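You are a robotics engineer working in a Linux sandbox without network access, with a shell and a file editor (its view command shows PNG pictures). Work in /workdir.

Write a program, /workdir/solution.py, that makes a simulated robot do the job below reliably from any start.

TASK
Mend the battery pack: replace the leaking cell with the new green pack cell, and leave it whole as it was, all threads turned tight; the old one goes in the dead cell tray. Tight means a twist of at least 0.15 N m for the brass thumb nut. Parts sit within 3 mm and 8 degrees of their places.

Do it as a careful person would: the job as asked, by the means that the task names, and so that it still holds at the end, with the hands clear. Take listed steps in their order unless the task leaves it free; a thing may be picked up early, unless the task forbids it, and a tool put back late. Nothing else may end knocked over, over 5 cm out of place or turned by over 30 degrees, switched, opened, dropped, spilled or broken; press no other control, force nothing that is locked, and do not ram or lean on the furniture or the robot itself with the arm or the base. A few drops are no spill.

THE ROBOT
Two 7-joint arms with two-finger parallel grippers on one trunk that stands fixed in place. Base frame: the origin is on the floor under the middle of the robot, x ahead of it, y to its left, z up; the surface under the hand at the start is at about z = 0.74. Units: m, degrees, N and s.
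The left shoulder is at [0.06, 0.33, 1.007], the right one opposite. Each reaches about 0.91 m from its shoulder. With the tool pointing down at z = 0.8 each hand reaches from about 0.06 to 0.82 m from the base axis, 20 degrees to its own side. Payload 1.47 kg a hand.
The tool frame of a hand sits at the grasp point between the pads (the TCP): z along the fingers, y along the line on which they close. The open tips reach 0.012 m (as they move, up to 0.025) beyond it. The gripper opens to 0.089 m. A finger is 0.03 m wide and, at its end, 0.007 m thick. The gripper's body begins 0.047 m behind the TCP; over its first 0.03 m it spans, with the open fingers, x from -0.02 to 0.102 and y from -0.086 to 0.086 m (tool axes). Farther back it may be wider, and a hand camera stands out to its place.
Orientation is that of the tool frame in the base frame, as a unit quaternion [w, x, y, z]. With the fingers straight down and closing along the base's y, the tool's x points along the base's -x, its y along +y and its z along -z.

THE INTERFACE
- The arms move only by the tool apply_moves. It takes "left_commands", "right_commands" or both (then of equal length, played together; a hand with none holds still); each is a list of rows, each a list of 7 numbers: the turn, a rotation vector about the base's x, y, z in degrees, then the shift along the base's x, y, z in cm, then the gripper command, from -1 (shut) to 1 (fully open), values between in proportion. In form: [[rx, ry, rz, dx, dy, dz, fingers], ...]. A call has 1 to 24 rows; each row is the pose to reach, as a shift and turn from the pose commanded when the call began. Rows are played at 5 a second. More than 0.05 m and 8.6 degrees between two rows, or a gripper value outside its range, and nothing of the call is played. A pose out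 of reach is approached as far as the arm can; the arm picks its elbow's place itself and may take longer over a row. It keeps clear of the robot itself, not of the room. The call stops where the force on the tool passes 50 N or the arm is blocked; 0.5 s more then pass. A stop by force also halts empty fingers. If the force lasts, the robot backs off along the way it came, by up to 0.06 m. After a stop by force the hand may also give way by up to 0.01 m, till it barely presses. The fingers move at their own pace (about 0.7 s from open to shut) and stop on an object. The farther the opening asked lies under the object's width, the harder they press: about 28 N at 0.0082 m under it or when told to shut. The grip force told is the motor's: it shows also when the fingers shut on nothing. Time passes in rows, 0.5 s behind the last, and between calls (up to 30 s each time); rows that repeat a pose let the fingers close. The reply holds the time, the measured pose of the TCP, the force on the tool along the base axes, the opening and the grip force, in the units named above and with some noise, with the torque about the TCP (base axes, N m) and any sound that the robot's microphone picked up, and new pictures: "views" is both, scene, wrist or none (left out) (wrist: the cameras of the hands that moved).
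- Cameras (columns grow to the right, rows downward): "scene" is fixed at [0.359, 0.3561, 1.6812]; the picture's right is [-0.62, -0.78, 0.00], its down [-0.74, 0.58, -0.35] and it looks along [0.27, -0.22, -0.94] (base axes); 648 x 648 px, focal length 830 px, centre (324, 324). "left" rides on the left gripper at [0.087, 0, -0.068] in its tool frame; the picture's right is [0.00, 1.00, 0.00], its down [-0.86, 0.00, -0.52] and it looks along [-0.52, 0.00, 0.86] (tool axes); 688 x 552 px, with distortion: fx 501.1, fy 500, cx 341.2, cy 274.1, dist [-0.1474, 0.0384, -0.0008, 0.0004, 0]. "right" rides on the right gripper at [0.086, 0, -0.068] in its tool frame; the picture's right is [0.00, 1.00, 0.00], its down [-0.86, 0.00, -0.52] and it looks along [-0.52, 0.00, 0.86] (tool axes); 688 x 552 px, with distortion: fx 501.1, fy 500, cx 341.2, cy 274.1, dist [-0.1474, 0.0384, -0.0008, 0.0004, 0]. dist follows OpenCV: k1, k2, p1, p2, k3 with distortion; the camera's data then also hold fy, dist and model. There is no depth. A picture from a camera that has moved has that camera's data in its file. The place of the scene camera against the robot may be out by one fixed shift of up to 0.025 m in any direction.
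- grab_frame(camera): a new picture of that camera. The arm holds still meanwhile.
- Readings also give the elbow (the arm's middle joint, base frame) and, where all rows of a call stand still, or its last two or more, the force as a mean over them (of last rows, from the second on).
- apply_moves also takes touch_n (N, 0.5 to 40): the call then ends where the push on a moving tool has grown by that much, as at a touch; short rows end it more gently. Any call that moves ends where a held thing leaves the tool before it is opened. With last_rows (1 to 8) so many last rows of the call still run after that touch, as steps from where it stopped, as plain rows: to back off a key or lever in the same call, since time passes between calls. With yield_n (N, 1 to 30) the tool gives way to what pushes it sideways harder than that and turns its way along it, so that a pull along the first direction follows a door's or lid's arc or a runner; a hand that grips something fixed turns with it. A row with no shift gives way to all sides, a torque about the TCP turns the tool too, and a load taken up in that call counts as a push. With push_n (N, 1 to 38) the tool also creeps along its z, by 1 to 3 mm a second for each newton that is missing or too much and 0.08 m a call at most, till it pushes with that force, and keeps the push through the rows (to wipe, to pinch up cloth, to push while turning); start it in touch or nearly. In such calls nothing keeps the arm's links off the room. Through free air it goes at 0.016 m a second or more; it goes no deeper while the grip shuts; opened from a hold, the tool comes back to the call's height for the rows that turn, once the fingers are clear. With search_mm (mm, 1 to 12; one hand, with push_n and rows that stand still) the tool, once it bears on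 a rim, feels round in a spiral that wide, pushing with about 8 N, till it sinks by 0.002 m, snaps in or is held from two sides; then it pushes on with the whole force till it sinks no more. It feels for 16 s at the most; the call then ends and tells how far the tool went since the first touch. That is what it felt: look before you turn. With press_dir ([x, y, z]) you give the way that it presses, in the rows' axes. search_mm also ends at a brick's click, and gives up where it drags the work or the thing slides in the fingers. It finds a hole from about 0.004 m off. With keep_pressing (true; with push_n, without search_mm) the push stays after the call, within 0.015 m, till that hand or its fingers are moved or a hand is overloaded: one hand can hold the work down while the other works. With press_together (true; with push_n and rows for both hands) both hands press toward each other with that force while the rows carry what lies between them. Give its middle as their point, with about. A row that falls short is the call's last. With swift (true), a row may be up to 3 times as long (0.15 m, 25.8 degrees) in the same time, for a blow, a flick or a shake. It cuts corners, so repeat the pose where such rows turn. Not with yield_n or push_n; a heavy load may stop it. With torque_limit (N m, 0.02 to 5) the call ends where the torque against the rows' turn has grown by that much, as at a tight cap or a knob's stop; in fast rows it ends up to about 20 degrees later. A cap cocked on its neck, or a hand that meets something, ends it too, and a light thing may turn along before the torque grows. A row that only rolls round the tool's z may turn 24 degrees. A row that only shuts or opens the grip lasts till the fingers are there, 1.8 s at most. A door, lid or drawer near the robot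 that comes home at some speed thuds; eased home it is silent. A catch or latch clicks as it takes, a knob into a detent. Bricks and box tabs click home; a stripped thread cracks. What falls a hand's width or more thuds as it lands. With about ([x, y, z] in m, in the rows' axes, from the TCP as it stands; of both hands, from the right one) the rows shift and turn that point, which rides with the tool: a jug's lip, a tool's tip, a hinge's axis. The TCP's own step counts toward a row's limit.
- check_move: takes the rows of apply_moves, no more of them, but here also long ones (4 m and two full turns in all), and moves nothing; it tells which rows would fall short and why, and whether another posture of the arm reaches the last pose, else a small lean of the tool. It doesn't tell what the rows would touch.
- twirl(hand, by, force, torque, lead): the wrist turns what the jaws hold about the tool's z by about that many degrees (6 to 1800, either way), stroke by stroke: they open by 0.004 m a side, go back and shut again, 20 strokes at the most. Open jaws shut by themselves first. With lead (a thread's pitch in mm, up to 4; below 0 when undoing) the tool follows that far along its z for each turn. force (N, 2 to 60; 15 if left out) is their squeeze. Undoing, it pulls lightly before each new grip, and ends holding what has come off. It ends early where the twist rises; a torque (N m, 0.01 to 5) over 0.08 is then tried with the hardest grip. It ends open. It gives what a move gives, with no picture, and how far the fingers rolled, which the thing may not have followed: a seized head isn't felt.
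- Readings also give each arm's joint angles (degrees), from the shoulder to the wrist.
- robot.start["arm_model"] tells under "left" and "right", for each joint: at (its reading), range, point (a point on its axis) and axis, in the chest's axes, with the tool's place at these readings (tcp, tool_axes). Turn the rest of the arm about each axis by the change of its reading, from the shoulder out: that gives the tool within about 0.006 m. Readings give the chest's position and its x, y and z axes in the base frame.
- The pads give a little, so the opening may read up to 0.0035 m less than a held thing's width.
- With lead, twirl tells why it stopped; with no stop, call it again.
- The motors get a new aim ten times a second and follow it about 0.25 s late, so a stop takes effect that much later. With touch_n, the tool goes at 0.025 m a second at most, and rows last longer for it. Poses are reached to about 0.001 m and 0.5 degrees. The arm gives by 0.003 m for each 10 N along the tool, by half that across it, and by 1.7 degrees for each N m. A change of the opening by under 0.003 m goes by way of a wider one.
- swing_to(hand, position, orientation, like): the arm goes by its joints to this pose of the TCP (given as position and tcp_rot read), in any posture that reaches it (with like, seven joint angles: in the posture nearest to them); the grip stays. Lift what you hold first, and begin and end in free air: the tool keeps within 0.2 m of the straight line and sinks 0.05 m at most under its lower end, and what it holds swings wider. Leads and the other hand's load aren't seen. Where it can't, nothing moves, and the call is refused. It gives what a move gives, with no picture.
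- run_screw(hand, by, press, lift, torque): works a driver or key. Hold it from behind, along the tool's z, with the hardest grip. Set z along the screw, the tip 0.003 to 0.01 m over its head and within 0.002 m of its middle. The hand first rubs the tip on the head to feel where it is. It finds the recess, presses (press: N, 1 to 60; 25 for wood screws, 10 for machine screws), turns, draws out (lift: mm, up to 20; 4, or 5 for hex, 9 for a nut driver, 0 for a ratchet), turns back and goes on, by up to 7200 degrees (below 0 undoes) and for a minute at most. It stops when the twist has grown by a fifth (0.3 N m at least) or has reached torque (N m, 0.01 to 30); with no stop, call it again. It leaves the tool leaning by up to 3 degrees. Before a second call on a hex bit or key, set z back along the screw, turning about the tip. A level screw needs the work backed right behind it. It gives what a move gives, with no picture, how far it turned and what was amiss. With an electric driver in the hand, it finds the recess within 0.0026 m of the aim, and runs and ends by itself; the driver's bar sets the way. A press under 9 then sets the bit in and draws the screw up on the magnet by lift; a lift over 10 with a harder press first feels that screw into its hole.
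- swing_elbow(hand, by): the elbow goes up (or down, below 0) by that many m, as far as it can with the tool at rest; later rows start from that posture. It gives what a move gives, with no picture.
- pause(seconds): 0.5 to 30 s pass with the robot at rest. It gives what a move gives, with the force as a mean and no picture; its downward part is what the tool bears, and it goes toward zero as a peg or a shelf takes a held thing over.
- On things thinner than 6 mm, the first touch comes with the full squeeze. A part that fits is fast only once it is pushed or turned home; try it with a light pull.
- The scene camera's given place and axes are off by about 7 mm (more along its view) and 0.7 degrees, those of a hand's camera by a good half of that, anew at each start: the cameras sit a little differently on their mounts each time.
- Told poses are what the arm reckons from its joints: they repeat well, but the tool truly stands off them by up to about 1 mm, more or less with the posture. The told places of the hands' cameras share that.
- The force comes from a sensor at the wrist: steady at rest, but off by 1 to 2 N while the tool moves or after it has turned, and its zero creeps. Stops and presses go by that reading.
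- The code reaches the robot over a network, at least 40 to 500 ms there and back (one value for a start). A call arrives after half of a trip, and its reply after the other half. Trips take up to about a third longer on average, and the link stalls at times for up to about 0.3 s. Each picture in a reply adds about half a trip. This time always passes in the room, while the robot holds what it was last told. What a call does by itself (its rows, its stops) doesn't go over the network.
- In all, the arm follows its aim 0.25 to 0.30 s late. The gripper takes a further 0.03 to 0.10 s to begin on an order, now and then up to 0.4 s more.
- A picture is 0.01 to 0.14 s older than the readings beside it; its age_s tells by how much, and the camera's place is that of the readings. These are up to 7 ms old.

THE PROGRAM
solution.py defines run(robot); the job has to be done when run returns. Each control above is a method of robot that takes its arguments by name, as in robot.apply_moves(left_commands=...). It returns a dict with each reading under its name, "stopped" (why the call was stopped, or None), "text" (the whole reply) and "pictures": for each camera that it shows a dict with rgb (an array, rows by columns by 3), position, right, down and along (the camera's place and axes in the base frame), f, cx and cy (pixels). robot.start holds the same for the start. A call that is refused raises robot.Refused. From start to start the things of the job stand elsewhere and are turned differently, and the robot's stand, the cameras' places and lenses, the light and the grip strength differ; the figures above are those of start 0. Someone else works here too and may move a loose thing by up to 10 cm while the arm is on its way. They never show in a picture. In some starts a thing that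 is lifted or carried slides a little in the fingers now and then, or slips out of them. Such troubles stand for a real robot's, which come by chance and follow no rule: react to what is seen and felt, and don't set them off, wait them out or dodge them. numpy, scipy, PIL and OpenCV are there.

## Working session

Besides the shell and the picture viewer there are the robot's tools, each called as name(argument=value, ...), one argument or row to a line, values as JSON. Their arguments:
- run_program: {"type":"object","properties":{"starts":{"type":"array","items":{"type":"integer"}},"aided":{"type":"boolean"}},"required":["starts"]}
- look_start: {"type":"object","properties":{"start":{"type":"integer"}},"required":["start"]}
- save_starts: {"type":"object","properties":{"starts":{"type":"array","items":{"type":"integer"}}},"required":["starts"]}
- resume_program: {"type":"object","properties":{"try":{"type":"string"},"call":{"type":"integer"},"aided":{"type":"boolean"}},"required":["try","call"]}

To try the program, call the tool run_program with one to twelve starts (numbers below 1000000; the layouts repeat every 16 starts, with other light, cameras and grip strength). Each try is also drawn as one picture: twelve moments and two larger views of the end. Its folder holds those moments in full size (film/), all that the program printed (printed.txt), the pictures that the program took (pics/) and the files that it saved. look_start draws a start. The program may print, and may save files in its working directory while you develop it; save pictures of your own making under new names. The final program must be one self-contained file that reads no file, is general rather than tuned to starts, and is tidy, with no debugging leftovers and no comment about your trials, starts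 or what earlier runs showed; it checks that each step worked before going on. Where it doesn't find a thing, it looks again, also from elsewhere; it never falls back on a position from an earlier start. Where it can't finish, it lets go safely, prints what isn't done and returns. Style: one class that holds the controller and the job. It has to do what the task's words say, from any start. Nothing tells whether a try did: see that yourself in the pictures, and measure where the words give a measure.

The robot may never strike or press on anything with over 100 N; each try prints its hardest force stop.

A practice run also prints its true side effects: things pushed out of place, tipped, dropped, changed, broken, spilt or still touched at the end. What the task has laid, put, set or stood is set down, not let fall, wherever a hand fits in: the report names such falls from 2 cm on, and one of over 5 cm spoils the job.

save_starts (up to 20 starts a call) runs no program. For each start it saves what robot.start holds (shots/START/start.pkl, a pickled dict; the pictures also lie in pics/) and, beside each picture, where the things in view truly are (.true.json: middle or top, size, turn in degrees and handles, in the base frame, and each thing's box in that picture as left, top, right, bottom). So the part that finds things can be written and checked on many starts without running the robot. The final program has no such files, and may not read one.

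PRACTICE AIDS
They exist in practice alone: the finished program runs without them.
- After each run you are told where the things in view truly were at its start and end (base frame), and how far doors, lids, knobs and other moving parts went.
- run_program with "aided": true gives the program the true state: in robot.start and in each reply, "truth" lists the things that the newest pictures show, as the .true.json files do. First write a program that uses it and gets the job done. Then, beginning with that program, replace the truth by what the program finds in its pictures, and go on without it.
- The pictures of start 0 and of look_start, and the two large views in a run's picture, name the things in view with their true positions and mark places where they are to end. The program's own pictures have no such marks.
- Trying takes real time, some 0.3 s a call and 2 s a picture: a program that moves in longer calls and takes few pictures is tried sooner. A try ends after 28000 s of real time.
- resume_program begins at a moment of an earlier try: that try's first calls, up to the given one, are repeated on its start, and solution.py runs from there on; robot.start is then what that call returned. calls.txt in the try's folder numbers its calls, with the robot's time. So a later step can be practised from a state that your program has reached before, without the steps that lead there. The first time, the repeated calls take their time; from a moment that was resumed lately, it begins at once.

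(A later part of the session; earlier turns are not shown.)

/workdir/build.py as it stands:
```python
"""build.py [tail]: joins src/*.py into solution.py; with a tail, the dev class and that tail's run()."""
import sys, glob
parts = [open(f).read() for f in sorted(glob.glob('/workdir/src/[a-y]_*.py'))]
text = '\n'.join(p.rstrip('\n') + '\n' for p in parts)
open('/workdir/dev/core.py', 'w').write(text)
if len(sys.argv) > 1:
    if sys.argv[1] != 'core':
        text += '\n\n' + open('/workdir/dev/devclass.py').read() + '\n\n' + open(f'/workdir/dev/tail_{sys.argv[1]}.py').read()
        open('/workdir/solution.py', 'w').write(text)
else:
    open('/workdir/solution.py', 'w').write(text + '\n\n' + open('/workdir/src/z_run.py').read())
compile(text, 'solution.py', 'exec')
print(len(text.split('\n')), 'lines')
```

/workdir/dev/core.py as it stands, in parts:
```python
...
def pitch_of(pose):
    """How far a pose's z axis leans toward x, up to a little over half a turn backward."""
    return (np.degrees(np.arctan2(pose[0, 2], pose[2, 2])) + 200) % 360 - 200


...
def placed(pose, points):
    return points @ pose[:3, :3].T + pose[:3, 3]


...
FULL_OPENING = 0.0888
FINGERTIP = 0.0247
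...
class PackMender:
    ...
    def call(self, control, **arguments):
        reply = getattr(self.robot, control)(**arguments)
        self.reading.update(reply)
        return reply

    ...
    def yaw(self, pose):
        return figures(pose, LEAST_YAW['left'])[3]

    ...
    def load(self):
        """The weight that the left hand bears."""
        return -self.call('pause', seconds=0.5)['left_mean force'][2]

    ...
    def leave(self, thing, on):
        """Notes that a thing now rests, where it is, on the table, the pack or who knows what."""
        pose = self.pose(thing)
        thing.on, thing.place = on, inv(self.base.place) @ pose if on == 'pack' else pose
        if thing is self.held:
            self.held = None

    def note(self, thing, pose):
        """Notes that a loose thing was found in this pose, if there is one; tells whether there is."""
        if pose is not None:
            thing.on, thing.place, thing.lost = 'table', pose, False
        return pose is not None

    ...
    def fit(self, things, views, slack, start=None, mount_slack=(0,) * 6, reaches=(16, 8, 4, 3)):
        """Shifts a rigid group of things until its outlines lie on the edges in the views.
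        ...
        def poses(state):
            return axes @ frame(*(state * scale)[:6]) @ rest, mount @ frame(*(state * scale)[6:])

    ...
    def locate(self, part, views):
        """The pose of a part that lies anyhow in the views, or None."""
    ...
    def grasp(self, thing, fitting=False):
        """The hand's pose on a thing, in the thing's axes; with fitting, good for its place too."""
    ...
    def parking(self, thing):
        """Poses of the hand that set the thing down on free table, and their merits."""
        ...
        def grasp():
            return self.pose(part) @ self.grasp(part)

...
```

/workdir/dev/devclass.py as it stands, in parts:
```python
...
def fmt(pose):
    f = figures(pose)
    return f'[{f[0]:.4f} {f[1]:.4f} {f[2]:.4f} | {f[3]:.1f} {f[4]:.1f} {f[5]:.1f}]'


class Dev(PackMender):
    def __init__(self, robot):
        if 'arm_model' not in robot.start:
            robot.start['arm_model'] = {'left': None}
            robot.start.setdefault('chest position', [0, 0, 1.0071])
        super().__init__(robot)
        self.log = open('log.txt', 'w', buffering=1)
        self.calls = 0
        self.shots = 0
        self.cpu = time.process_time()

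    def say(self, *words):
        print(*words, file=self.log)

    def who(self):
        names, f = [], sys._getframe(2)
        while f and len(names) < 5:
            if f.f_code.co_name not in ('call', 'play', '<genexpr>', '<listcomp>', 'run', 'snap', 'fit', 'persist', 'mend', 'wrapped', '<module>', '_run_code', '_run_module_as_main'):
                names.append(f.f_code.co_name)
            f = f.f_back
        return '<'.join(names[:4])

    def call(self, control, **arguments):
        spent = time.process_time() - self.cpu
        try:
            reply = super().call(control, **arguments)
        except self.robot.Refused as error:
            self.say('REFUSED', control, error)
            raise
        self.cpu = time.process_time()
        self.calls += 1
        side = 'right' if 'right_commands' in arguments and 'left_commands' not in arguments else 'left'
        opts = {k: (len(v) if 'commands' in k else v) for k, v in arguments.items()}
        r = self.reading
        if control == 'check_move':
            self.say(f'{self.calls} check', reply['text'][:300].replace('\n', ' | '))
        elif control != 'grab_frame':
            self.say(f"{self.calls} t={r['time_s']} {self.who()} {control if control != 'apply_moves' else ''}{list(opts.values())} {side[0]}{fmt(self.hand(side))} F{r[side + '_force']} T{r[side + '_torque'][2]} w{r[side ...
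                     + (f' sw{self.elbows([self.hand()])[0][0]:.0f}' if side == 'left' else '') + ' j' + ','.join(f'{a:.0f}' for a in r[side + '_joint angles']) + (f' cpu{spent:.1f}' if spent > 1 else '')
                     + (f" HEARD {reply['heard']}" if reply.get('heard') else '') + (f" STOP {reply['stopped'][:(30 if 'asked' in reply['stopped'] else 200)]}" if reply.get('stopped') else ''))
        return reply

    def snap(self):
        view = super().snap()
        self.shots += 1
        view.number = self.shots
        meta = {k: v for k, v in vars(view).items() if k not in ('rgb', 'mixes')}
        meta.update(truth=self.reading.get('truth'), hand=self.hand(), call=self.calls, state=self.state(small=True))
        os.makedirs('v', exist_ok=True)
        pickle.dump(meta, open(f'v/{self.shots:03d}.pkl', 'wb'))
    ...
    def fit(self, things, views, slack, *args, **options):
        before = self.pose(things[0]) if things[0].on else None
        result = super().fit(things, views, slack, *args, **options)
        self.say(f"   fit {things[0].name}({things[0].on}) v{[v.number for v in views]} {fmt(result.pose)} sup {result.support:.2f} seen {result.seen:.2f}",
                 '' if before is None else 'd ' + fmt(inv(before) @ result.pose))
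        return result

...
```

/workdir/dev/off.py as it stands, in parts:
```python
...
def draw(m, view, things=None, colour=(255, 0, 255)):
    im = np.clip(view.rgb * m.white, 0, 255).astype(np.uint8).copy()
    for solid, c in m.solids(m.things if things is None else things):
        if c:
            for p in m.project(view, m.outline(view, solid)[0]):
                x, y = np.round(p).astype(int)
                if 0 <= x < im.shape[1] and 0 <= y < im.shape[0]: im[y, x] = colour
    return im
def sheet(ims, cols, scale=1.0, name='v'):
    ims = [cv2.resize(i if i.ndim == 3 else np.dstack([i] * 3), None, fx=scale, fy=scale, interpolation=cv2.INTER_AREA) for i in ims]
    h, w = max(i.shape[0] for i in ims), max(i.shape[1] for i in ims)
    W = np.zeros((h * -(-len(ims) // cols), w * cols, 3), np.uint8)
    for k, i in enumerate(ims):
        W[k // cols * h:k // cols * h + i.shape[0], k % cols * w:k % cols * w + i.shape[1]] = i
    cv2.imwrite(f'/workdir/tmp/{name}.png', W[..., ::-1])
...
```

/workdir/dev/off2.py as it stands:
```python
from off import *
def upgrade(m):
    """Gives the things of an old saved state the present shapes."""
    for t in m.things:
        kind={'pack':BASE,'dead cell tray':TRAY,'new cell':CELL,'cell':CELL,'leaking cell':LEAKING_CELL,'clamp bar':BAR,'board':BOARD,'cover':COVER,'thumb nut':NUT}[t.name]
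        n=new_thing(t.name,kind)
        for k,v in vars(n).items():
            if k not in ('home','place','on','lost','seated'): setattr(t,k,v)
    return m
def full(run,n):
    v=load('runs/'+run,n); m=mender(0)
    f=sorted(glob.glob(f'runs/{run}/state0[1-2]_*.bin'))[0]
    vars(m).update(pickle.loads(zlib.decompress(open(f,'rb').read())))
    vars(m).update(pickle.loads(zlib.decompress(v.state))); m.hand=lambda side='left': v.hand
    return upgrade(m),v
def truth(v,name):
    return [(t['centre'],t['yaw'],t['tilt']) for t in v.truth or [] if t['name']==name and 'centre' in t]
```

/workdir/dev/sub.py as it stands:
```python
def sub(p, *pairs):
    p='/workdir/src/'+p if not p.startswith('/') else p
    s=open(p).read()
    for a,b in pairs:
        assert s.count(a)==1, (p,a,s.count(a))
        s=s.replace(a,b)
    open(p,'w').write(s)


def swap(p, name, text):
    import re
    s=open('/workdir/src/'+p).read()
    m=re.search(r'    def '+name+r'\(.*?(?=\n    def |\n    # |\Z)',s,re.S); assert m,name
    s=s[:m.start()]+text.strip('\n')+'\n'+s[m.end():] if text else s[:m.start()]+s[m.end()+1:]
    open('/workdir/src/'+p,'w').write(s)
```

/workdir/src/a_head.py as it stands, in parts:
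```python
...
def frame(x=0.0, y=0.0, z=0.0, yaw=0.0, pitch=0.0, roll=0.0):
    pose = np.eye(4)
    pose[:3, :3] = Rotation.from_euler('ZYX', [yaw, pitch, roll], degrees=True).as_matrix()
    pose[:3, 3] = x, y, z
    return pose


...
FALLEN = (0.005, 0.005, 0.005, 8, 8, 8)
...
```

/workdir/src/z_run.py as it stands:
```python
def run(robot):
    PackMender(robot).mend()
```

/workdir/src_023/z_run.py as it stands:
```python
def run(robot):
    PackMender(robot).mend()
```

View /workdir/tmp/v.png

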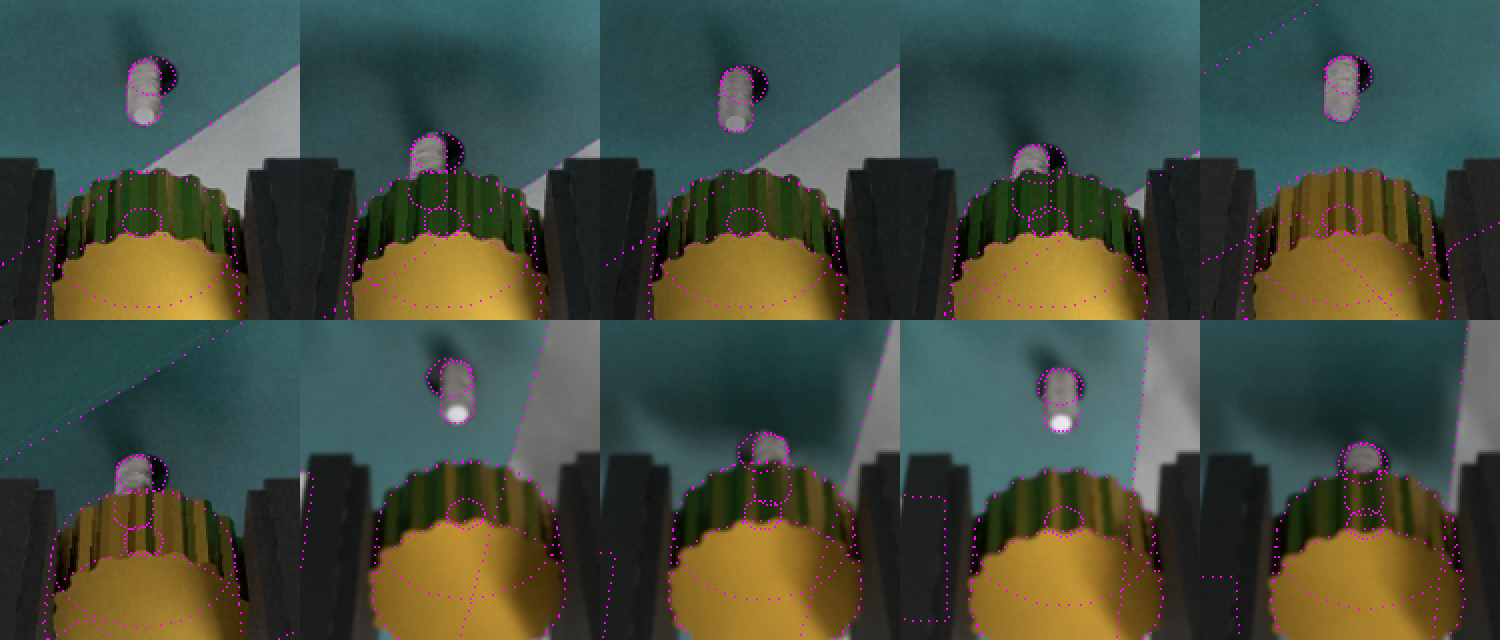

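```bash
cd /workdir && grep "VIEW" runs/023_start6/log.txt | sed -n '30,44p' | cut -c1-50 | tr '\n' ';'; echo; grep "VIEW" runs/023_start3/log.txt | tail -14 | cut -c1-50 | tr '\n' ';'; echo; python - <<'E'
import sys,time; sys.path.insert(0,'dev')
from off2 import *
ims=[]
for run,ns,get,name,h in (('023_start6',(8,9,10),lambda m:m.new_cell,'green pack cell',0.0092),
   ('023_start3',(8,9,10),lambda m:m.new_cell,'green pack cell',0.0092),
   ('023_start6',(20,21),lambda m:m.board,'protection board',0.0103),
   ('023_start6',(24,27,30),lambda m:m.bars[1],'cell clamp bar',0.005),
   ('023_start6',(30,31),lambda m:m.old_cell,'leaking cell',0.0092),
   ('023_start3',(8,9,10),lambda m:m.nuts[0],'brass thumb nut',0.0076),
   ('023_start3',(117,119,121),lambda m:m.nuts[0],'brass thumb nut',0.0076),
   ):
    if run=='023_start6' and ns[0]==24: ns=(24,27)
    try:
        m,v=full(run,ns[-1] if ns[0]!=8 else 11); views=[load('runs/'+run,n) for n in ns]
    except Exception as e: print(e); continue
    m.attempt=0
    t=time.time(); part=get(m); part.on=None; p=m.locate(part,views); print(name,round(time.time()-t,1), p is not None and fmt(p@frame(z=h)), truth(views[-1],name))
    if p is not None:
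        f=m.fit([part],views,FALLEN,p); print('   ',f.support,f.seen,f.score)
        part.on,part.place='table',p
    ims+=[draw(m,views[-1],[part])]
sheet(ims,4,0.55)
E
```

```text
299 VIEW 30 inspect_cells<go;305 VIEW 31 look<reach_for<remove<discard;307 VIEW 32 look<reach_for<remove<discard;320 VIEW 33 look<discard<go;344 VIEW 34 in_tray<discard<go;348 VIEW 35 look<reach_for<pick_up<put_on;350 VIEW 36 look<reach_for<pick_up<put_on;357 VIEW 37 aim<seat<put_on<go;361 VIEW 38 aim<seat<put_on<go;375 VIEW 39 look<reach_for<pick_up<put_on;378 VIEW 40 look<reach_for<pick_up<put_on;384 VIEW 41 search<recover<recover<go;389 VIEW 42 look<reach_for<pick_up<put_on;394 VIEW 43 look<reach_for<pick_up<put_on;404 VIEW 44 aim<seat<put_on<go;
929 VIEW 113 aim<seat<put_on<go;934 VIEW 114 aim<seat<put_on<go;941 VIEW 115 look<reach_for<wind_up<screw;944 VIEW 116 look<reach_for<wind_up<screw;995 VIEW 117 look<reach_for<wind_up<unscrew;999 VIEW 118 look<reach_for<wind_up<unscrew;1009 VIEW 119 look<reach_for<wind_up<unscrew;1014 VIEW 120 look<reach_for<wind_up<unscrew;1021 VIEW 121 look<reach_for<wind_up<unscrew;1023 VIEW 122 look<reach_for<wind_up<unscrew;1030 VIEW 123 look<reach_for<wind_up<unscrew;1033 VIEW 124 look<reach_for<wind_up<unscrew;1040 VIEW 125 look<reach_for<wind_up<unscrew;1042 VIEW 126 look<reach_for<wind_up<unscrew;
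green pack cell 6.4 [0.4245 0.3910 0.7490 | -11.4 -1.2 0.0] [([0.425, 0.392, 0.749], 170.0, 0)]
    0.78125 0.3699421965317919 61.6
green pack cell 5.6 [0.5595 0.2098 0.7515 | 19.2 -1.7 0.0] [([0.56, 0.21, 0.749], -159.0, 0)]
    0.8677685950413223 0.3457142857142857 68.7
protection board 2.1 [0.4427 0.2189 0.7866 | -124.0 0.2 0.1] [([0.443, 0.221, 0.787], -124.0, 0)]
    0.9777777777777777 0.9533898305084746 305.0
cell clamp bar 2.5 [0.4320 0.2037 0.7785 | -34.1 0.9 0.0] [([0.433, 0.205, 0.776], -124.0, 0)]
    0.9768339768339769 0.9384057971014492 175.3
leaking cell 5.3 [0.4427 0.2192 0.7618 | 55.9 -0.1 0.0] [([0.443, 0.221, 0.761], -124.0, 0)]
    0.821256038647343 0.9495412844036697 107.9
brass thumb nut 12.8 [0.6175 0.1123 0.8101 | 139.7 0.6 2.2] [([0.618, 0.113, 0.809], -42.0, 0), ([0.714, 0.028, 0.809], -42.0, 0)]
    0.7520661157024794 0.9236641221374046 54.7
brass thumb nut 14.7 [0.5835 0.1064 0.8141 | 126.6 -84.5 -7.4] [([0.584, 0.107, 0.813], 33.0, 86), ([0.653, 0.028, 0.809], 26.0, 0)]
    0.6098901098901099 1.0 56.4
```

View /workdir/tmp/v.png

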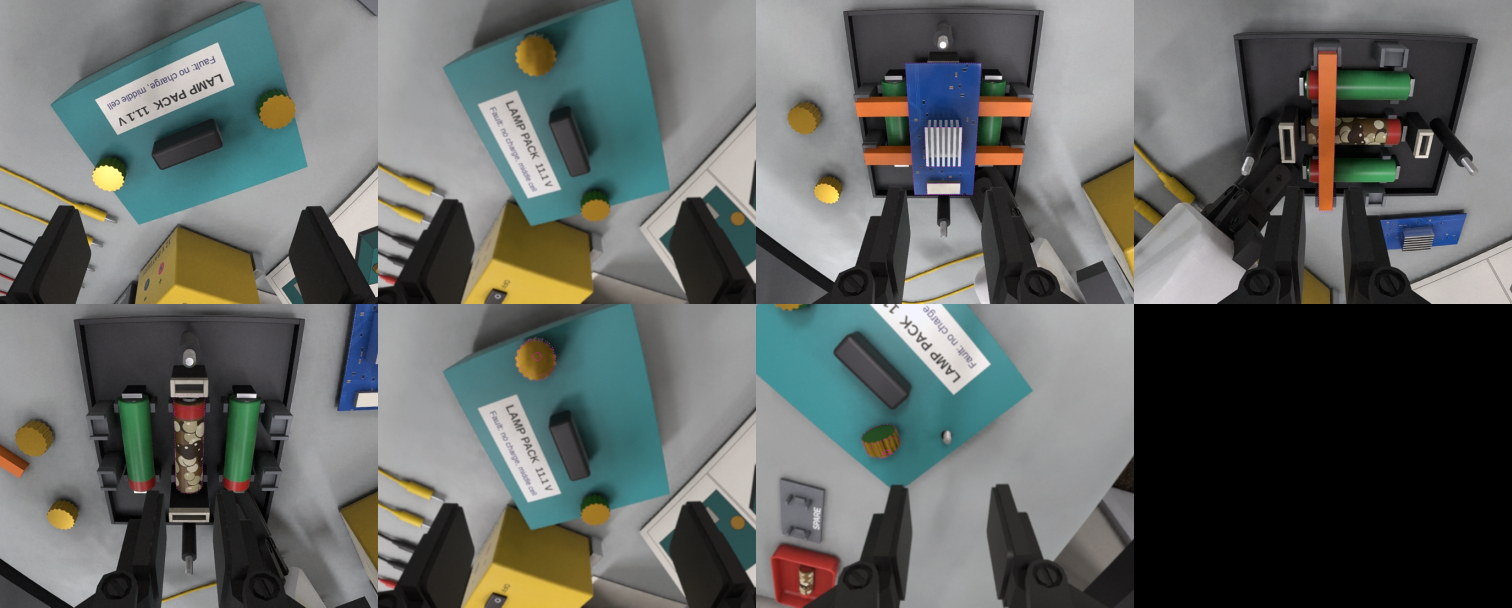

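```bash
cd /workdir && python - <<'E'
import sys,re; sys.path.insert(0,'dev')
from sub import sub,swap
sub('/workdir/dev/devclass.py',
("""        self.cpu = time.process_time()

    def say""","""        self.cpu = time.process_time()
        self.rng = np.random.default_rng(int(abs(np.sum(robot.start['right_joint angles']) * 1000 + np.sum(robot.start['left_joint angles']) * 77)) + SEED)
        self.drops = DROPS * (self.rng.random() < SHARE)
        self.fuse = None
        self.quiet = False

    def take(self, thing):
        super().take(thing)
        self.fuse = self.rng.uniform(0.025, 0.28) if self.drops > 0 and self.rng.random() < CHANCE else None

    def play(self, steps, side='left', **options):
        if self.held and self.fuse is not None and side == 'left' and not options:
            way = np.cumsum(norm(np.diff([(0, 0, 0)] + [shift for _, shift in steps], axis=0), axis=1))
            if way[-1] > self.fuse:
                at = int(np.argmax(way > self.fuse))
                rows = self.rows(steps, side)[:at + 3]
                for row in rows[at:]:
                    row[6] = (self.held.width + 0.004) / FULL_OPENING * 2 - 1
                self.say('INJECT', self.held.name, fmt(self.pose(self.held)))
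                self.drops, self.fuse = self.drops - 1, None
                self.call('apply_moves', left_commands=rows)
                return super().play([((0, 0, 0), (0, 0, 0))] * 3)
            self.fuse -= way[-1]
        return super().play(steps, side, **options)

    def locate(self, part, views):
        self.quiet, self.fits = True, []
        pose = super().locate(part, views)
        self.quiet = False
        best = sorted(self.fits, key=lambda fit: -fit.score)[:1]
        self.say(f'   locate {part.name} v{[v.number for v in views]}', 'None' if pose is None else fmt(pose @ frame(*part.middle)), len(self.fits),
                 [f'{fit.support:.2f}/{fit.seen:.2f}/{fit.score:.0f}' for fit in best], self.truth(part))
        self.fits = []
        return pose

    def truth(self, part):
        name = {'cover': 'battery pack cover', 'thumb nut': 'brass thumb nut', 'board': 'protection board', 'clamp bar': 'cell clamp bar', 'new cell': 'green pack cell'}.get(part.name, part.name)
        return [(t['centre'], t['yaw'], t['tilt']) for t in self.reading.get('truth') or [] if t['name'] == name and 'centre' in t]

    def gauge(self, view):
        self.quiet, self.fits, before = True, [], self.held.place
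        super().gauge(view)
        self.quiet = False
        self.say(f'   gauge {self.held.name} v{view.number} {fmt(self.held.place)} d{((self.held.place - before)[:3, 3] * 1000).round(1)} sup {self.fits[0].support:.2f} score {self.fits[0].score:.0f}/{max(f.score for f in self.fits[1:]):.0f}')
        self.fits = []

    def say"""),
("""        self.say(f"   fit {things""","""        if self.quiet:
            self.fits.append(result)
            return result
        self.say(f"   fit {things"""),
("class Dev(","DROPS, SHARE, CHANCE, SEED = 4, 0.7, 0.3, 0\n\n\nclass Dev("),
)
E
python build.py all && python -m pyflakes dev/core.py; python - <<'E'
import sys,time; sys.path.insert(0,'/workdir/dev')
from off2 import *
m,v=full('023_start3',17); m.can_reach=lambda **k:True
nut=m.nuts[0]; m.note(nut,m.locate(nut,[v])); print(fmt(nut.place))
for r in range(4):
    g=m.grasp(nut); h=m.pose(nut)@g; print('grasp',fmt(h),'tip',fmt(h@frame(z=-FINGERTIP)))
    m.hand=lambda side='left':h
    m.take(nut); print(' in hand',fmt(nut.place),pitch_of(nut.place))
    t=time.time(); poses,merits=m.parking(nut); o=np.argsort(-merits)[:12]; print(round(time.time()-t,1),[int(m.yaw(p)) for p in poses[o]],merits[o[0]])
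    h=poses[o[0]]; print(' park',fmt(h),'nut tilt',np.degrees(np.arccos(m.pose(nut)[2,2])),'tip',fmt(h@frame(z=-FINGERTIP)))
    m.leave(nut,'table')
    if nut.place[2,2]>0.9: break
    c=placed(nut.place,nut.middle); a=nut.place[:3,2]
    nut.place=frame(*c[:2],m.table+0.0116,np.degrees(np.arctan2(a[1],a[0])),90)@frame(*-nut.middle)
E
```

```text
1654 lines
[0.6073 0.2531 0.7557 | -164.5 1.2 179.3]
grasp [0.6103 0.2541 0.7669 | -163.9 0.0 0.0] tip [0.6103 0.2541 0.7422 | -163.9 0.0 0.0]
 in hand [0.0032 0.0000 -0.0112 | 0.0 1.3 180.0] -178.74976336819924
2.2 [-149, -165, -165, -105, -105, -149, -105, -165, -165, -120, -120, -165] 0.008975910087311191
 park [0.4678 0.1534 0.7676 | -150.0 55.0 0.0] nut tilt 123.74976336819923 tip [0.4853 0.1635 0.7534 | -150.0 55.0 0.0]
grasp [0.4880 0.1650 0.7713 | -150.0 -20.0 0.0] tip [0.4807 0.1608 0.7481 | -150.0 -20.0 0.0]
 in hand [0.0100 0.0000 -0.0241 | -180.0 70.0 -0.0] -70.0
2.2 [-149, -165, -165, -105, -165, -105, -149, -165, -105, -120, -120, -120] 0.007964162324969654
 park [0.4667 0.1528 0.7639 | -150.0 55.0 0.0] nut tilt 14.999999999999945 tip [0.4843 0.1629 0.7498 | -150.0 55.0 0.0]
python3.13: No module named pyflakes
```

```bash
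cd /workdir; ls; ls src dev runs | head -100; wc -l src/*.py; cat build.py
```

```text
build.py
dev
pics
runs
shots
solution.py
src
src_023
start0
tmp
dev:
base.py
core.py
devclass.py
err.py
fk.py
geo1.py
geo2.py
geo3.py
lg.sh
mask1.py
mont.py
off.py
off2.py
show.py
sub.py
tail_all.py
tail_survey.py
vis.py

runs:
002_start0
003_start0
004_start0
005_start0
006_start0
007_start0
008_start0
009_start0
010_start0
011_start0
012_start0
013_start1
013_start2
013_start3
013_start4
014_start0
015_start0
016_start0
017_start0
018_start0
019_start0
020_start0
021_start0
021_start1
021_start10
021_start11
021_start2
021_start3
021_start4
021_start5
021_start6
021_start7
021_start8
021_start9
022_start0
022_start3
023_start0
023_start10
023_start3
023_start6

src:
a_head.py
b_move.py
c_see.py
d_map.py
e_plan.py
f_job.py
z_run.py
  226 src/a_head.py
  157 src/b_move.py
  293 src/c_see.py
   76 src/d_map.py
  189 src/e_plan.py
  513 src/f_job.py
    2 src/z_run.py
 1456 total
"""build.py [tail]: joins src/*.py into solution.py; with a tail, the dev class and that tail's run()."""
import sys, glob
parts = [open(f).read() for f in sorted(glob.glob('/workdir/src/[a-y]_*.py'))]
text = '\n'.join(p.rstrip('\n') + '\n' for p in parts)
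open('/workdir/dev/core.py', 'w').write(text)
if len(sys.argv) > 1:
    if sys.argv[1] != 'core':
        text += '\n\n' + open('/workdir/dev/devclass.py').read() + '\n\n' + open(f'/workdir/dev/tail_{sys.argv[1]}.py').read()
        open('/workdir/solution.py', 'w').write(text)
else:
    open('/workdir/solution.py', 'w').write(text + '\n\n' + open('/workdir/src/z_run.py').read())
compile(text, 'solution.py', 'exec')
print(len(text.split('\n')), 'lines')
```

```bash
cd /workdir; cat src/a_head.py src/b_move.py
```

```text
"""Mends the battery pack: takes it apart, changes the leaking cell and builds it up again.

The left hand does the work and its camera does the seeing; the right hand holds the pack
down while clipped parts are pulled out. Things are found by colour and measured by laying
the outlines of their shapes on the edges in a picture.

Lengths are in metres, angles in degrees, poses are 4 x 4 matrices. A thing's origin is the
middle of its underside. A hand's pose sits at the TCP, with z from the fingertips to the
wrist, y along the line on which the fingers close and the camera towards -x.
"""
from functools import partial
from itertools import product
from types import SimpleNamespace

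import cv2
import numpy as np
from numpy.linalg import inv, norm
from scipy.spatial import cKDTree
from scipy.spatial.transform import Rotation


def frame(x=0.0, y=0.0, z=0.0, yaw=0.0, pitch=0.0, roll=0.0):
    pose = np.eye(4)
    pose[:3, :3] = Rotation.from_euler('ZYX', [yaw, pitch, roll], degrees=True).as_matrix()
    pose[:3, 3] = x, y, z
    return pose


def figures(pose, least_yaw=-180):
    """The six arguments of frame that give the pose."""
    yaw, pitch, roll = Rotation.from_matrix(pose[:3, :3]).as_euler('ZYX', degrees=True)
    return np.array([*pose[:3, 3], (yaw - least_yaw) % 360 + least_yaw, pitch, roll])


def pitch_of(pose):
    """How far a pose's z axis leans toward x, up to a little over half a turn backward."""
    return (np.degrees(np.arctan2(pose[0, 2], pose[2, 2])) + 200) % 360 - 200


def raised(pose, rise):
    return frame(z=rise) @ pose


def placed(pose, points):
    return points @ pose[:3, :3].T + pose[:3, 3]


def apart(first, second):
    return norm(first[:3, 3] - second[:3, 3])


def box(half_x, half_y, low, high, x=0.0, y=0.0):
    return np.array(list(product((x - half_x, x + half_x), (y - half_y, y + half_y), (low, high))))


def post(radius, low, high, x=0.0, y=0.0):
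    turn = np.linspace(0, 2 * np.pi, 24, endpoint=False)
    return np.array([[x + radius * np.cos(a), y + radius * np.sin(a), z]
                     for a in turn for z in (low, high)])


def rod(radius, start, end, y=0.0, low=0.0):
    return post(radius, start, end, y, low + radius)[:, [2, 0, 1]]


def rounded(half_x, half_y, low, high, radius):
    corners = product((radius - half_x, half_x - radius), (radius - half_y, half_y - radius))
    return np.vstack([post(radius, low, high, x, y) for x, y in corners])


def lattice(solids):
    """Points that fill the bounding boxes of the solids, closer together in small ones."""
    points = []
    for solid in solids:
        low, high = solid.min(0), solid.max(0)
        counts = np.clip(np.ceil((high - low) / 0.012) + 1, 2, (7, 7, 3)).astype(int)
        points += product(*map(np.linspace, low, high, counts))
    return np.array(points)


# The robot.
FULL_OPENING = 0.0888
FINGERTIP = 0.0247
TOOL_TO_HAND = np.diag([-1.0, 1.0, -1.0])
LEAST_YAW = {'left': -345, 'right': -305}
WORKING_YAWS = np.arange(-300, -29, 15)
LEAN_RANGE = (-20, 55)
LEFT_POSTURE = [85, 25, -65, 93, 18, 58, 12]
SHOULDERS = {'left': np.array([0.06, 0.33, 1.007]), 'right': np.array([0.06, -0.33, 1.007])}
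WRIST_HEIGHT, WRIST_OFFSET, ARM_LENGTH = 0.2467, 0.076, 0.632
RIGHT_REST = frame(0.42, -0.36, 1.06, -100)
LOOKOUTS = [frame(0.62, 0.08, 1.07, -180, 22), frame(0.74, 0.22, 1.07, -180, 27),
            frame(0.62, 0.33, 1.07, -180, 25), frame(0.53, 0.35, 1.06, -90, 35),
            frame(0.53, 0.14, 1.07, -90, 20), frame(0.43, 0.12, 1.06, -45, 15),
            frame(0.42, 0.33, 1.06, -25, 15)]

# The map of the table: its corner, cell size, cell counts and the step between its levels.
MAP_CORNER, MAP_CELL, MAP_SHAPE = np.array([0.1, -0.3]), 0.002, (450, 525)
LEVEL_STEP, LEVELS = 0.005, 64
INSTRUMENT_HEIGHT, LEAFLET_HEIGHT, LEAFLET_SLOPE = 0.13, 0.27, 2.75

# For each colour: the mix of red, green and blue that shows its edges, its range of hues
# and its least saturation.
COLOURS = {
    'dark': ((-0.33, -0.33, -0.33), None, None),
    'light': ((0.33, 0.33, 0.33), None, None),
    'steel': ((1, 0, 0), None, None),
    'red': ((1, -0.5, -0.5), (-20, 12), 0.45),
    'orange': ((1, 0, -1), (13, 33), 0.5),
    'brown': ((1, 0, -1), (13, 60), 0.15),
    'brass': ((1, 0, -0.7), (30, 66), 0.2),
    'green': ((-0.5, 1, -0.5), (95, 160), 0.25),
    'teal': ((-1, 0.5, 0.5), (165, 200), 0.3),
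    'blue': ((-1, 0, 1), (205, 250), 0.25),
}

# How far a fit may shift and turn a thing: along it, across it, up, yaw, pitch and roll.
STANDING = (0.005, 0.005, 0, 3, 0, 0)
LYING = (0.005, 0.005, 0.0005, 3, 1, 0)
FALLEN = (0.005, 0.005, 0.005, 8, 8, 8)
IN_HAND = (0.004, 0.0003, 0.002, 0.3, 3, 0.3)
ON_MOUNT = (0.004, 0.004, 0.004, 0.5, 0.5, 0.5)

# The things. A shape is a list of convex solids, each with the colour of its outline or
# None. grip is the TCP's height over the underside, entry the height over its place at
# which a part can first touch the pack, force what it takes to push it home, and rests are
# the pitches near which it can end up after a fall.
STUD, SLOTS, CELL_RADIUS = 0.064, (-0.0332, 0.0, 0.0332), 0.0092
PACK_FLOOR, PACK_TOP, TRAY_FLOOR = 0.006, 0.082, 0.004
THREAD_PITCH, THREAD_LENGTH, TIGHT = 0.0008, 0.005, 0.22
BASE = dict(slack=STANDING, shape=[
    (box(0.077, 0.064, 0, 0.016), 'dark'),
    (box(0.074, 0.061, 0, 0), None),
    *[(box(0.002, 0.005, 0, 0.027, x, y), None) for x, y in product((-0.035, 0.035), SLOTS)],
    *[(box(0.008, 0.007, 0, 0.036, x, y), None)
      for x, y in product((-0.0192, 0.0192), (-0.052, 0.052))],
    (box(0.0045, 0.0137, 0.0411, 0.0411, 0.0443), 'light'),
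    (box(0.0045, 0.0096, 0.0411, 0.0411, -0.0443), 'light'),
    *[(post(0.005, 0, 0.059, x), None) for x in (-STUD, STUD)],
    *[(post(0.0025, 0.062, 0.072, x), 'steel') for x in (-STUD, STUD)]])
STUDS = dict(slack=(0.002, 0.002, 0, 0, 0, 0), shape=[
    (post(0.0025, 0.0625, 0.0721, x), 'steel') for x in (-STUD, STUD)])
TRAY = dict(slack=STANDING, shape=[
    (rounded(0.06, 0.0425, 0, 0.025, 0.012), 'red'),
    (rounded(0.055, 0.0375, 0, TRAY_FLOOR, 0.008), None)])
NUT = dict(slack=STANDING, clipped=False, shape=[
    (post(0.0116, 0.004, 0.0151), 'brass'),
    *[(post(0.0116, face, face), 'brass') for face in (0.0039, 0.0152)],
    (post(0.006, 0.0001, 0.004), None),
    (post(0.0025, 0, 0), 'dark')],
    width=0.0236, opening=0.036, grip=0.028, entry=0.011, force=2.5, rests=(0, 35, 90, 180))
COVER = dict(slack=STANDING, clipped=False, shape=[
    (box(0.077, 0.064, 0, 0.046), 'teal'),
    (box(0.077, 0.064, 0.04605, 0.04605), 'teal'),
    *[(post(0.0035, 0.0461, 0.0461, x), 'red') for x in (-STUD, STUD)],
    (box(0.0452, 0.0151, 0.0461, 0.0461, 0, -0.0381), 'light'),
    (rounded(0.0238, 0.0078, 0.046, 0.065, 0.003), 'dark')],
    width=0.016, opening=0.036, grip=0.0735, entry=0.016, force=5, rests=(0,))
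BOARD = dict(slack=LYING, clipped=True, shape=[
    (box(0.0491, 0.022, 0.0064, 0.008), 'blue'),
    (box(0.005, 0.0121, 0.0116, 0.0116, 0.0404), 'light'),
    (box(0.0142, 0.0112, 0.0207, 0.0207), 'light')],
    width=0.022, opening=0.034, grip=0.035, entry=0.006, force=16, rests=(0,))
BAR = dict(slack=LYING, clipped=True, shape=[(box(0.0566, 0.005, 0, 0.01), 'orange')],
           width=0.01, opening=0.017, grip=0.0286, entry=0.006, force=12, rests=(0,))
CELL = dict(slack=LYING, clipped=True, shape=[
    (rod(CELL_RADIUS, -0.0323, 0.0226), 'green'),
    (rod(CELL_RADIUS + 0.0001, 0.0226, 0.0315), 'red')],
    width=0.0184, opening=0.0225, grip=0.0313, entry=0.016, force=15, rests=(0, 40))
LEAKING_CELL = dict(CELL, shape=[(CELL['shape'][0][0], 'brown'), CELL['shape'][1]])


def hand_solids(opening):
    """Boxes around a hand: the layers of its two fingers, its body, wrist and camera."""
    layers = [(0, 0.01, 0.007, 0.015), (0.01, 0.035, 0.013, 0.015), (0.035, 0.048, 0.022, 0.018),
              (0.048, 0.072, 0.034, 0.02), (0.072, 0.115, 0.043, 0.02)]
    solids = [box(half_x, thick / 2, low, high, 0, side * (opening + thick) / 2)
              for (low, high, thick, half_x), side in product(layers, (-1, 1))]
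    solids += [box(0.02, 0.035, 0.072, 0.115), box(0.038, 0.05, 0.115, 0.2),
               box(0.042, 0.045, 0.2, 0.3), box(0.0475, 0.025, 0.072, 0.14, -0.0675)]
    return [solid - (0, 0, FINGERTIP) for solid in solids]


def new_thing(name, kind, home=None):
    """place is a thing's pose in what it is on: the 'table', the 'pack' or the 'hand'."""
    body, colour = kind['shape'][0]
    return SimpleNamespace(**{'rests': (), **kind}, name=name, body=body, colour=colour,
                           middle=(body.min(0) + body.max(0)) / 2, slender=np.ptp(body[:, 1]) < 0.02,
                           home=home, place=home, on=None if home is None else 'pack',
                           lost=False, seated=False)


def obstacle(solids, place):
    return SimpleNamespace(shape=[(solid, None) for solid in solids], place=place, on='table')


class PackMender:
    """The controller and the job. A step that goes wrong raises RuntimeError and is tried again."""

    def __init__(self, robot):
        self.robot = robot
        self.reading = dict(robot.start)
        self.opening = {'left': FULL_OPENING, 'right': FULL_OPENING}
        self.attempt = 0
        self.table = 0.74
        self.wall = SHOULDERS['left'][1] + 0.16
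        self.arm = robot.start['arm_model']['left']
        self.mount = np.eye(4)
        self.white = np.ones(3)
        self.ground = np.zeros(MAP_SHAPE, bool)
        self.room = np.zeros(MAP_SHAPE, np.float32)
        self.held = None
        self.right_hand = None
        self.origin = None
        self.base = new_thing('pack', BASE)
        self.studs = new_thing('studs', STUDS, np.eye(4))
        self.tray = new_thing('dead cell tray', TRAY)
        self.new_cell = new_thing('new cell', CELL)
        self.old_cell = new_thing('leaking cell', LEAKING_CELL)
        self.good_cells = [new_thing('cell', CELL) for _ in range(2)]
        self.bars = [new_thing('clamp bar', BAR, frame(x, 0, 0.0306, 90)) for x in (-0.0192, 0.0192)]
        self.board = new_thing('board', BOARD, frame(z=0.036))
        self.cover = new_thing('cover', COVER, frame(z=0.016))
        self.nuts = [new_thing('thumb nut', NUT, frame(x, 0, 0.062)) for x in (-STUD, STUD)]
        self.things = [self.base, self.tray, self.new_cell, self.old_cell, *self.good_cells,
                       *self.bars, self.board, self.cover, *self.nuts]
    # Moving

    def call(self, control, **arguments):
        reply = getattr(self.robot, control)(**arguments)
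        self.reading.update(reply)
        return reply

    def hand(self, side='left'):
        w, x, y, z = self.reading[f'{side}_tcp_rot']
        pose = frame(*self.reading[f'{side}_position'])
        pose[:3, :3] = Rotation.from_quat([x, y, z, w]).as_matrix() @ TOOL_TO_HAND
        return pose

    def yaw(self, pose):
        return figures(pose, LEAST_YAW['left'])[3]

    def rows(self, steps, side='left'):
        """Command rows from steps of a turn and a shift."""
        fingers = self.opening[side] / FULL_OPENING * 2 - 1
        return [[*map(float, turn), *(100 * float(v) for v in shift), fingers]
                for turn, shift in steps]

    def steps_to(self, poses, side='left'):
        start, turn, steps = self.hand(side), np.zeros(3), []
        for pose in poses:
            short = Rotation.from_matrix(pose[:3, :3] @ start[:3, :3].T).as_rotvec(degrees=True)
            long = short * (1 - 360 / max(norm(short), 1e-6))
            turn = short if norm(short - turn) <= norm(long - turn) else long
            steps.append((turn, pose[:3, 3] - start[:3, 3]))
        return steps

    def between(self, start, goal, step=0.03, side='left'):
        """Poses from start to goal that turn the wrist the way its joint allows."""
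        first, last = figures(start, LEAST_YAW[side]), figures(goal, LEAST_YAW[side])
        count = max(norm((last - first)[:3]) / step, norm((last - first)[3:]) / 7, 1)
        return [frame(*row) for row in np.linspace(first, last, int(np.ceil(count)) + 1)[1:]]

    def play(self, steps, side='left', **options):
        """Plays the steps; tells whether a touch that was asked for ended them."""
        reply = self.call('apply_moves', **{f'{side}_commands': self.rows(steps, side)}, **options)
        if self.held and self.reading['left_grip_width'] < self.held.width - 0.005:
            thing = self.held
            self.leave(thing, None)
            thing.lost = True
            raise RuntimeError(f'the {thing.name} slipped out of the fingers')
        if reply['stopped'] and 'asked' not in reply['stopped']:
            raise RuntimeError(reply['stopped'])
        return bool(reply['stopped'])

    def linkage(self, angles):
        """The places and axes of the left arm's joints at these angles."""
        pose, places, axes = frame(*self.reading['chest position']), [], []
        for point, axis, turn in zip(self.arm['point'], self.arm['axis'], angles - self.arm['at']):
            pose = pose @ frame(*point)
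            places.append(pose[:3, 3].copy())
            axes.append(pose[:3, :3] @ axis)
            pose[:3, :3] = Rotation.from_rotvec(turn * axes[-1], degrees=True).as_matrix() @ pose[:3, :3]
            pose = pose @ inv(frame(*point))
        return np.array(places), np.array(axes)

    def elbows(self, poses):
        """How far the left elbow will be swung inward at each pose, and the radius of its swing.

        The arm gets from pose to pose by the least turns of its joints, so the elbow wanders.
        """
        angles, swings = np.array(self.reading['left_joint angles'], float), []
        for pose, after in zip(poses, [*poses[1:], poses[-1]]):
            places, axes = self.linkage(angles)
            line = (places[5] - places[0]) / norm(places[5] - places[0])
            inward = np.cross(line, (0, 0, 1))
            side, up = np.array([inward, np.cross(inward, line)]) @ (places[3] - places[0])
            swings.append((np.degrees(np.arctan2(side, up)), np.hypot(side, up)))
            turn = Rotation.from_matrix(after[:3, :3] @ pose[:3, :3].T).as_rotvec()
            effects = np.hstack([np.cross(axes, pose[:3, 3] - places), axes])
            angles += np.degrees(np.r_[(after - pose)[:3, 3], turn] @ np.linalg.pinv(effects, 0.003))
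        return np.transpose(swings)

    def tuck(self, path):
        """Swings the left elbow in so far that the arm stays off the wall on a path.

        Gives as much of the path as that swing serves for.
        """
        for _ in range(3):
            poses = np.array([self.hand(), *path])
            swings, radii = self.elbows(poses)
            wrists = poses[:, 1, 3] + WRIST_HEIGHT * poses[:, 1, 2]
            spare = swings - np.interp(self.wall - wrists, (0.11, 0.19), (48, 14))
            count = max(np.sum(np.maximum.accumulate(spare) - np.minimum.accumulate(spare) < 36), 2)
            path, least = path[:count - 1], spare[:count].min()
            if swings[0] < 0 or 0 < least < 20:
                break
            now, wanted = np.radians([swings[0], min(swings[0] + 8 - least, 75)])
            self.call('swing_elbow', hand='left', by=float(radii[0] * (np.cos(wanted) - np.cos(now))))
        return path

    def eased(self, pose):
        """The pose, leaning toward the shoulder if the left arm is too short for it otherwise."""
        axis = np.cross((0, 0, 1), SHOULDERS['left'] - pose[:3, 3])
        leans = Rotation.from_rotvec(np.outer(range(35), axis / norm(axis)), degrees=True)
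        poses = np.tile(pose, (len(leans), 1, 1))
        poses[:, :3, :3] = leans.as_matrix() @ pose[:3, :3]
        return poses[np.argmax(np.minimum(self.reach(poses), -0.003))]

    def move(self, goal, side='left', step=0.03, **options):
        """Goes straight to goal; tells whether a touch that was asked for ended the move."""
        goal = self.eased(goal) if side == 'left' else goal
        for _ in range(8):
            path = self.between(self.hand(side), goal, step, side)[:24]
            if side == 'left' and norm(goal - self.hand()) > 0.1:
                path = self.tuck(path)
            if self.play(self.steps_to(path + [path[-1]] * (len(path) < 24), side), side, **options):
                return True
            miss = figures(inv(goal) @ self.hand(side))
            if norm(miss[:3]) < 0.004 and norm(miss[3:]) < 3:
                return False
        raise RuntimeError(f'the {side} hand fell short of its goal')

    def can_reach(self, **goals):
        """Whether the left and the right hand can get to these goals together."""
        commands = {}
        for side, goal in goals.items():
            first, last = (figures(pose, LEAST_YAW[side]) for pose in (self.hand(side), goal))
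            path = [frame(*row) for row in np.linspace(first, last, 5)[1:]]
            commands[f'{side}_commands'] = self.rows(self.steps_to(path, side), side)
        return 'every row is in reach' in self.call('check_move', **commands)['text']

    def settle(self, goal):
        for _ in range(3):
            miss = figures(inv(goal) @ self.hand())
            if norm(miss[:3]) < 0.0008 and norm(miss[3:]) < 0.6:
                break
            self.move(goal)

    def creep(self, goal, side='left'):
        """Goes slowly to goal; tells whether something stayed in the way."""
        return all(self.move(goal, side, step=0.005, touch_n=2.5) for _ in range(2))

    def feel(self, rise, force, side='left'):
        """Goes straight up or down until the force has grown so much; tells whether it did."""
        count = int(np.clip(np.ceil(abs(rise) / 0.0012), 1, 24))
        steps = [((0, 0, 0), (0, 0, rise * k / count)) for k in range(1, count + 1)]
        return self.play(steps, side, touch_n=force)

    def roll(self, angle, rise=0.0, pace=22.5):
        """Turns the upright left hand on the spot, anticlockwise from above."""
        count = int(np.ceil(max(abs(angle) / pace, 1)))
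        self.play([((0, 0, angle * k / count), (0, 0, rise * k / count)) for k in range(1, count + 1)])

    def fingers(self, opening, side='left'):
        if opening != self.opening[side]:
            self.opening[side] = opening
            self.play([((0, 0, 0), (0, 0, 0))] * 2, side)

    def load(self):
        """The weight that the left hand bears."""
        return -self.call('pause', seconds=0.5)['left_mean force'][2]
```

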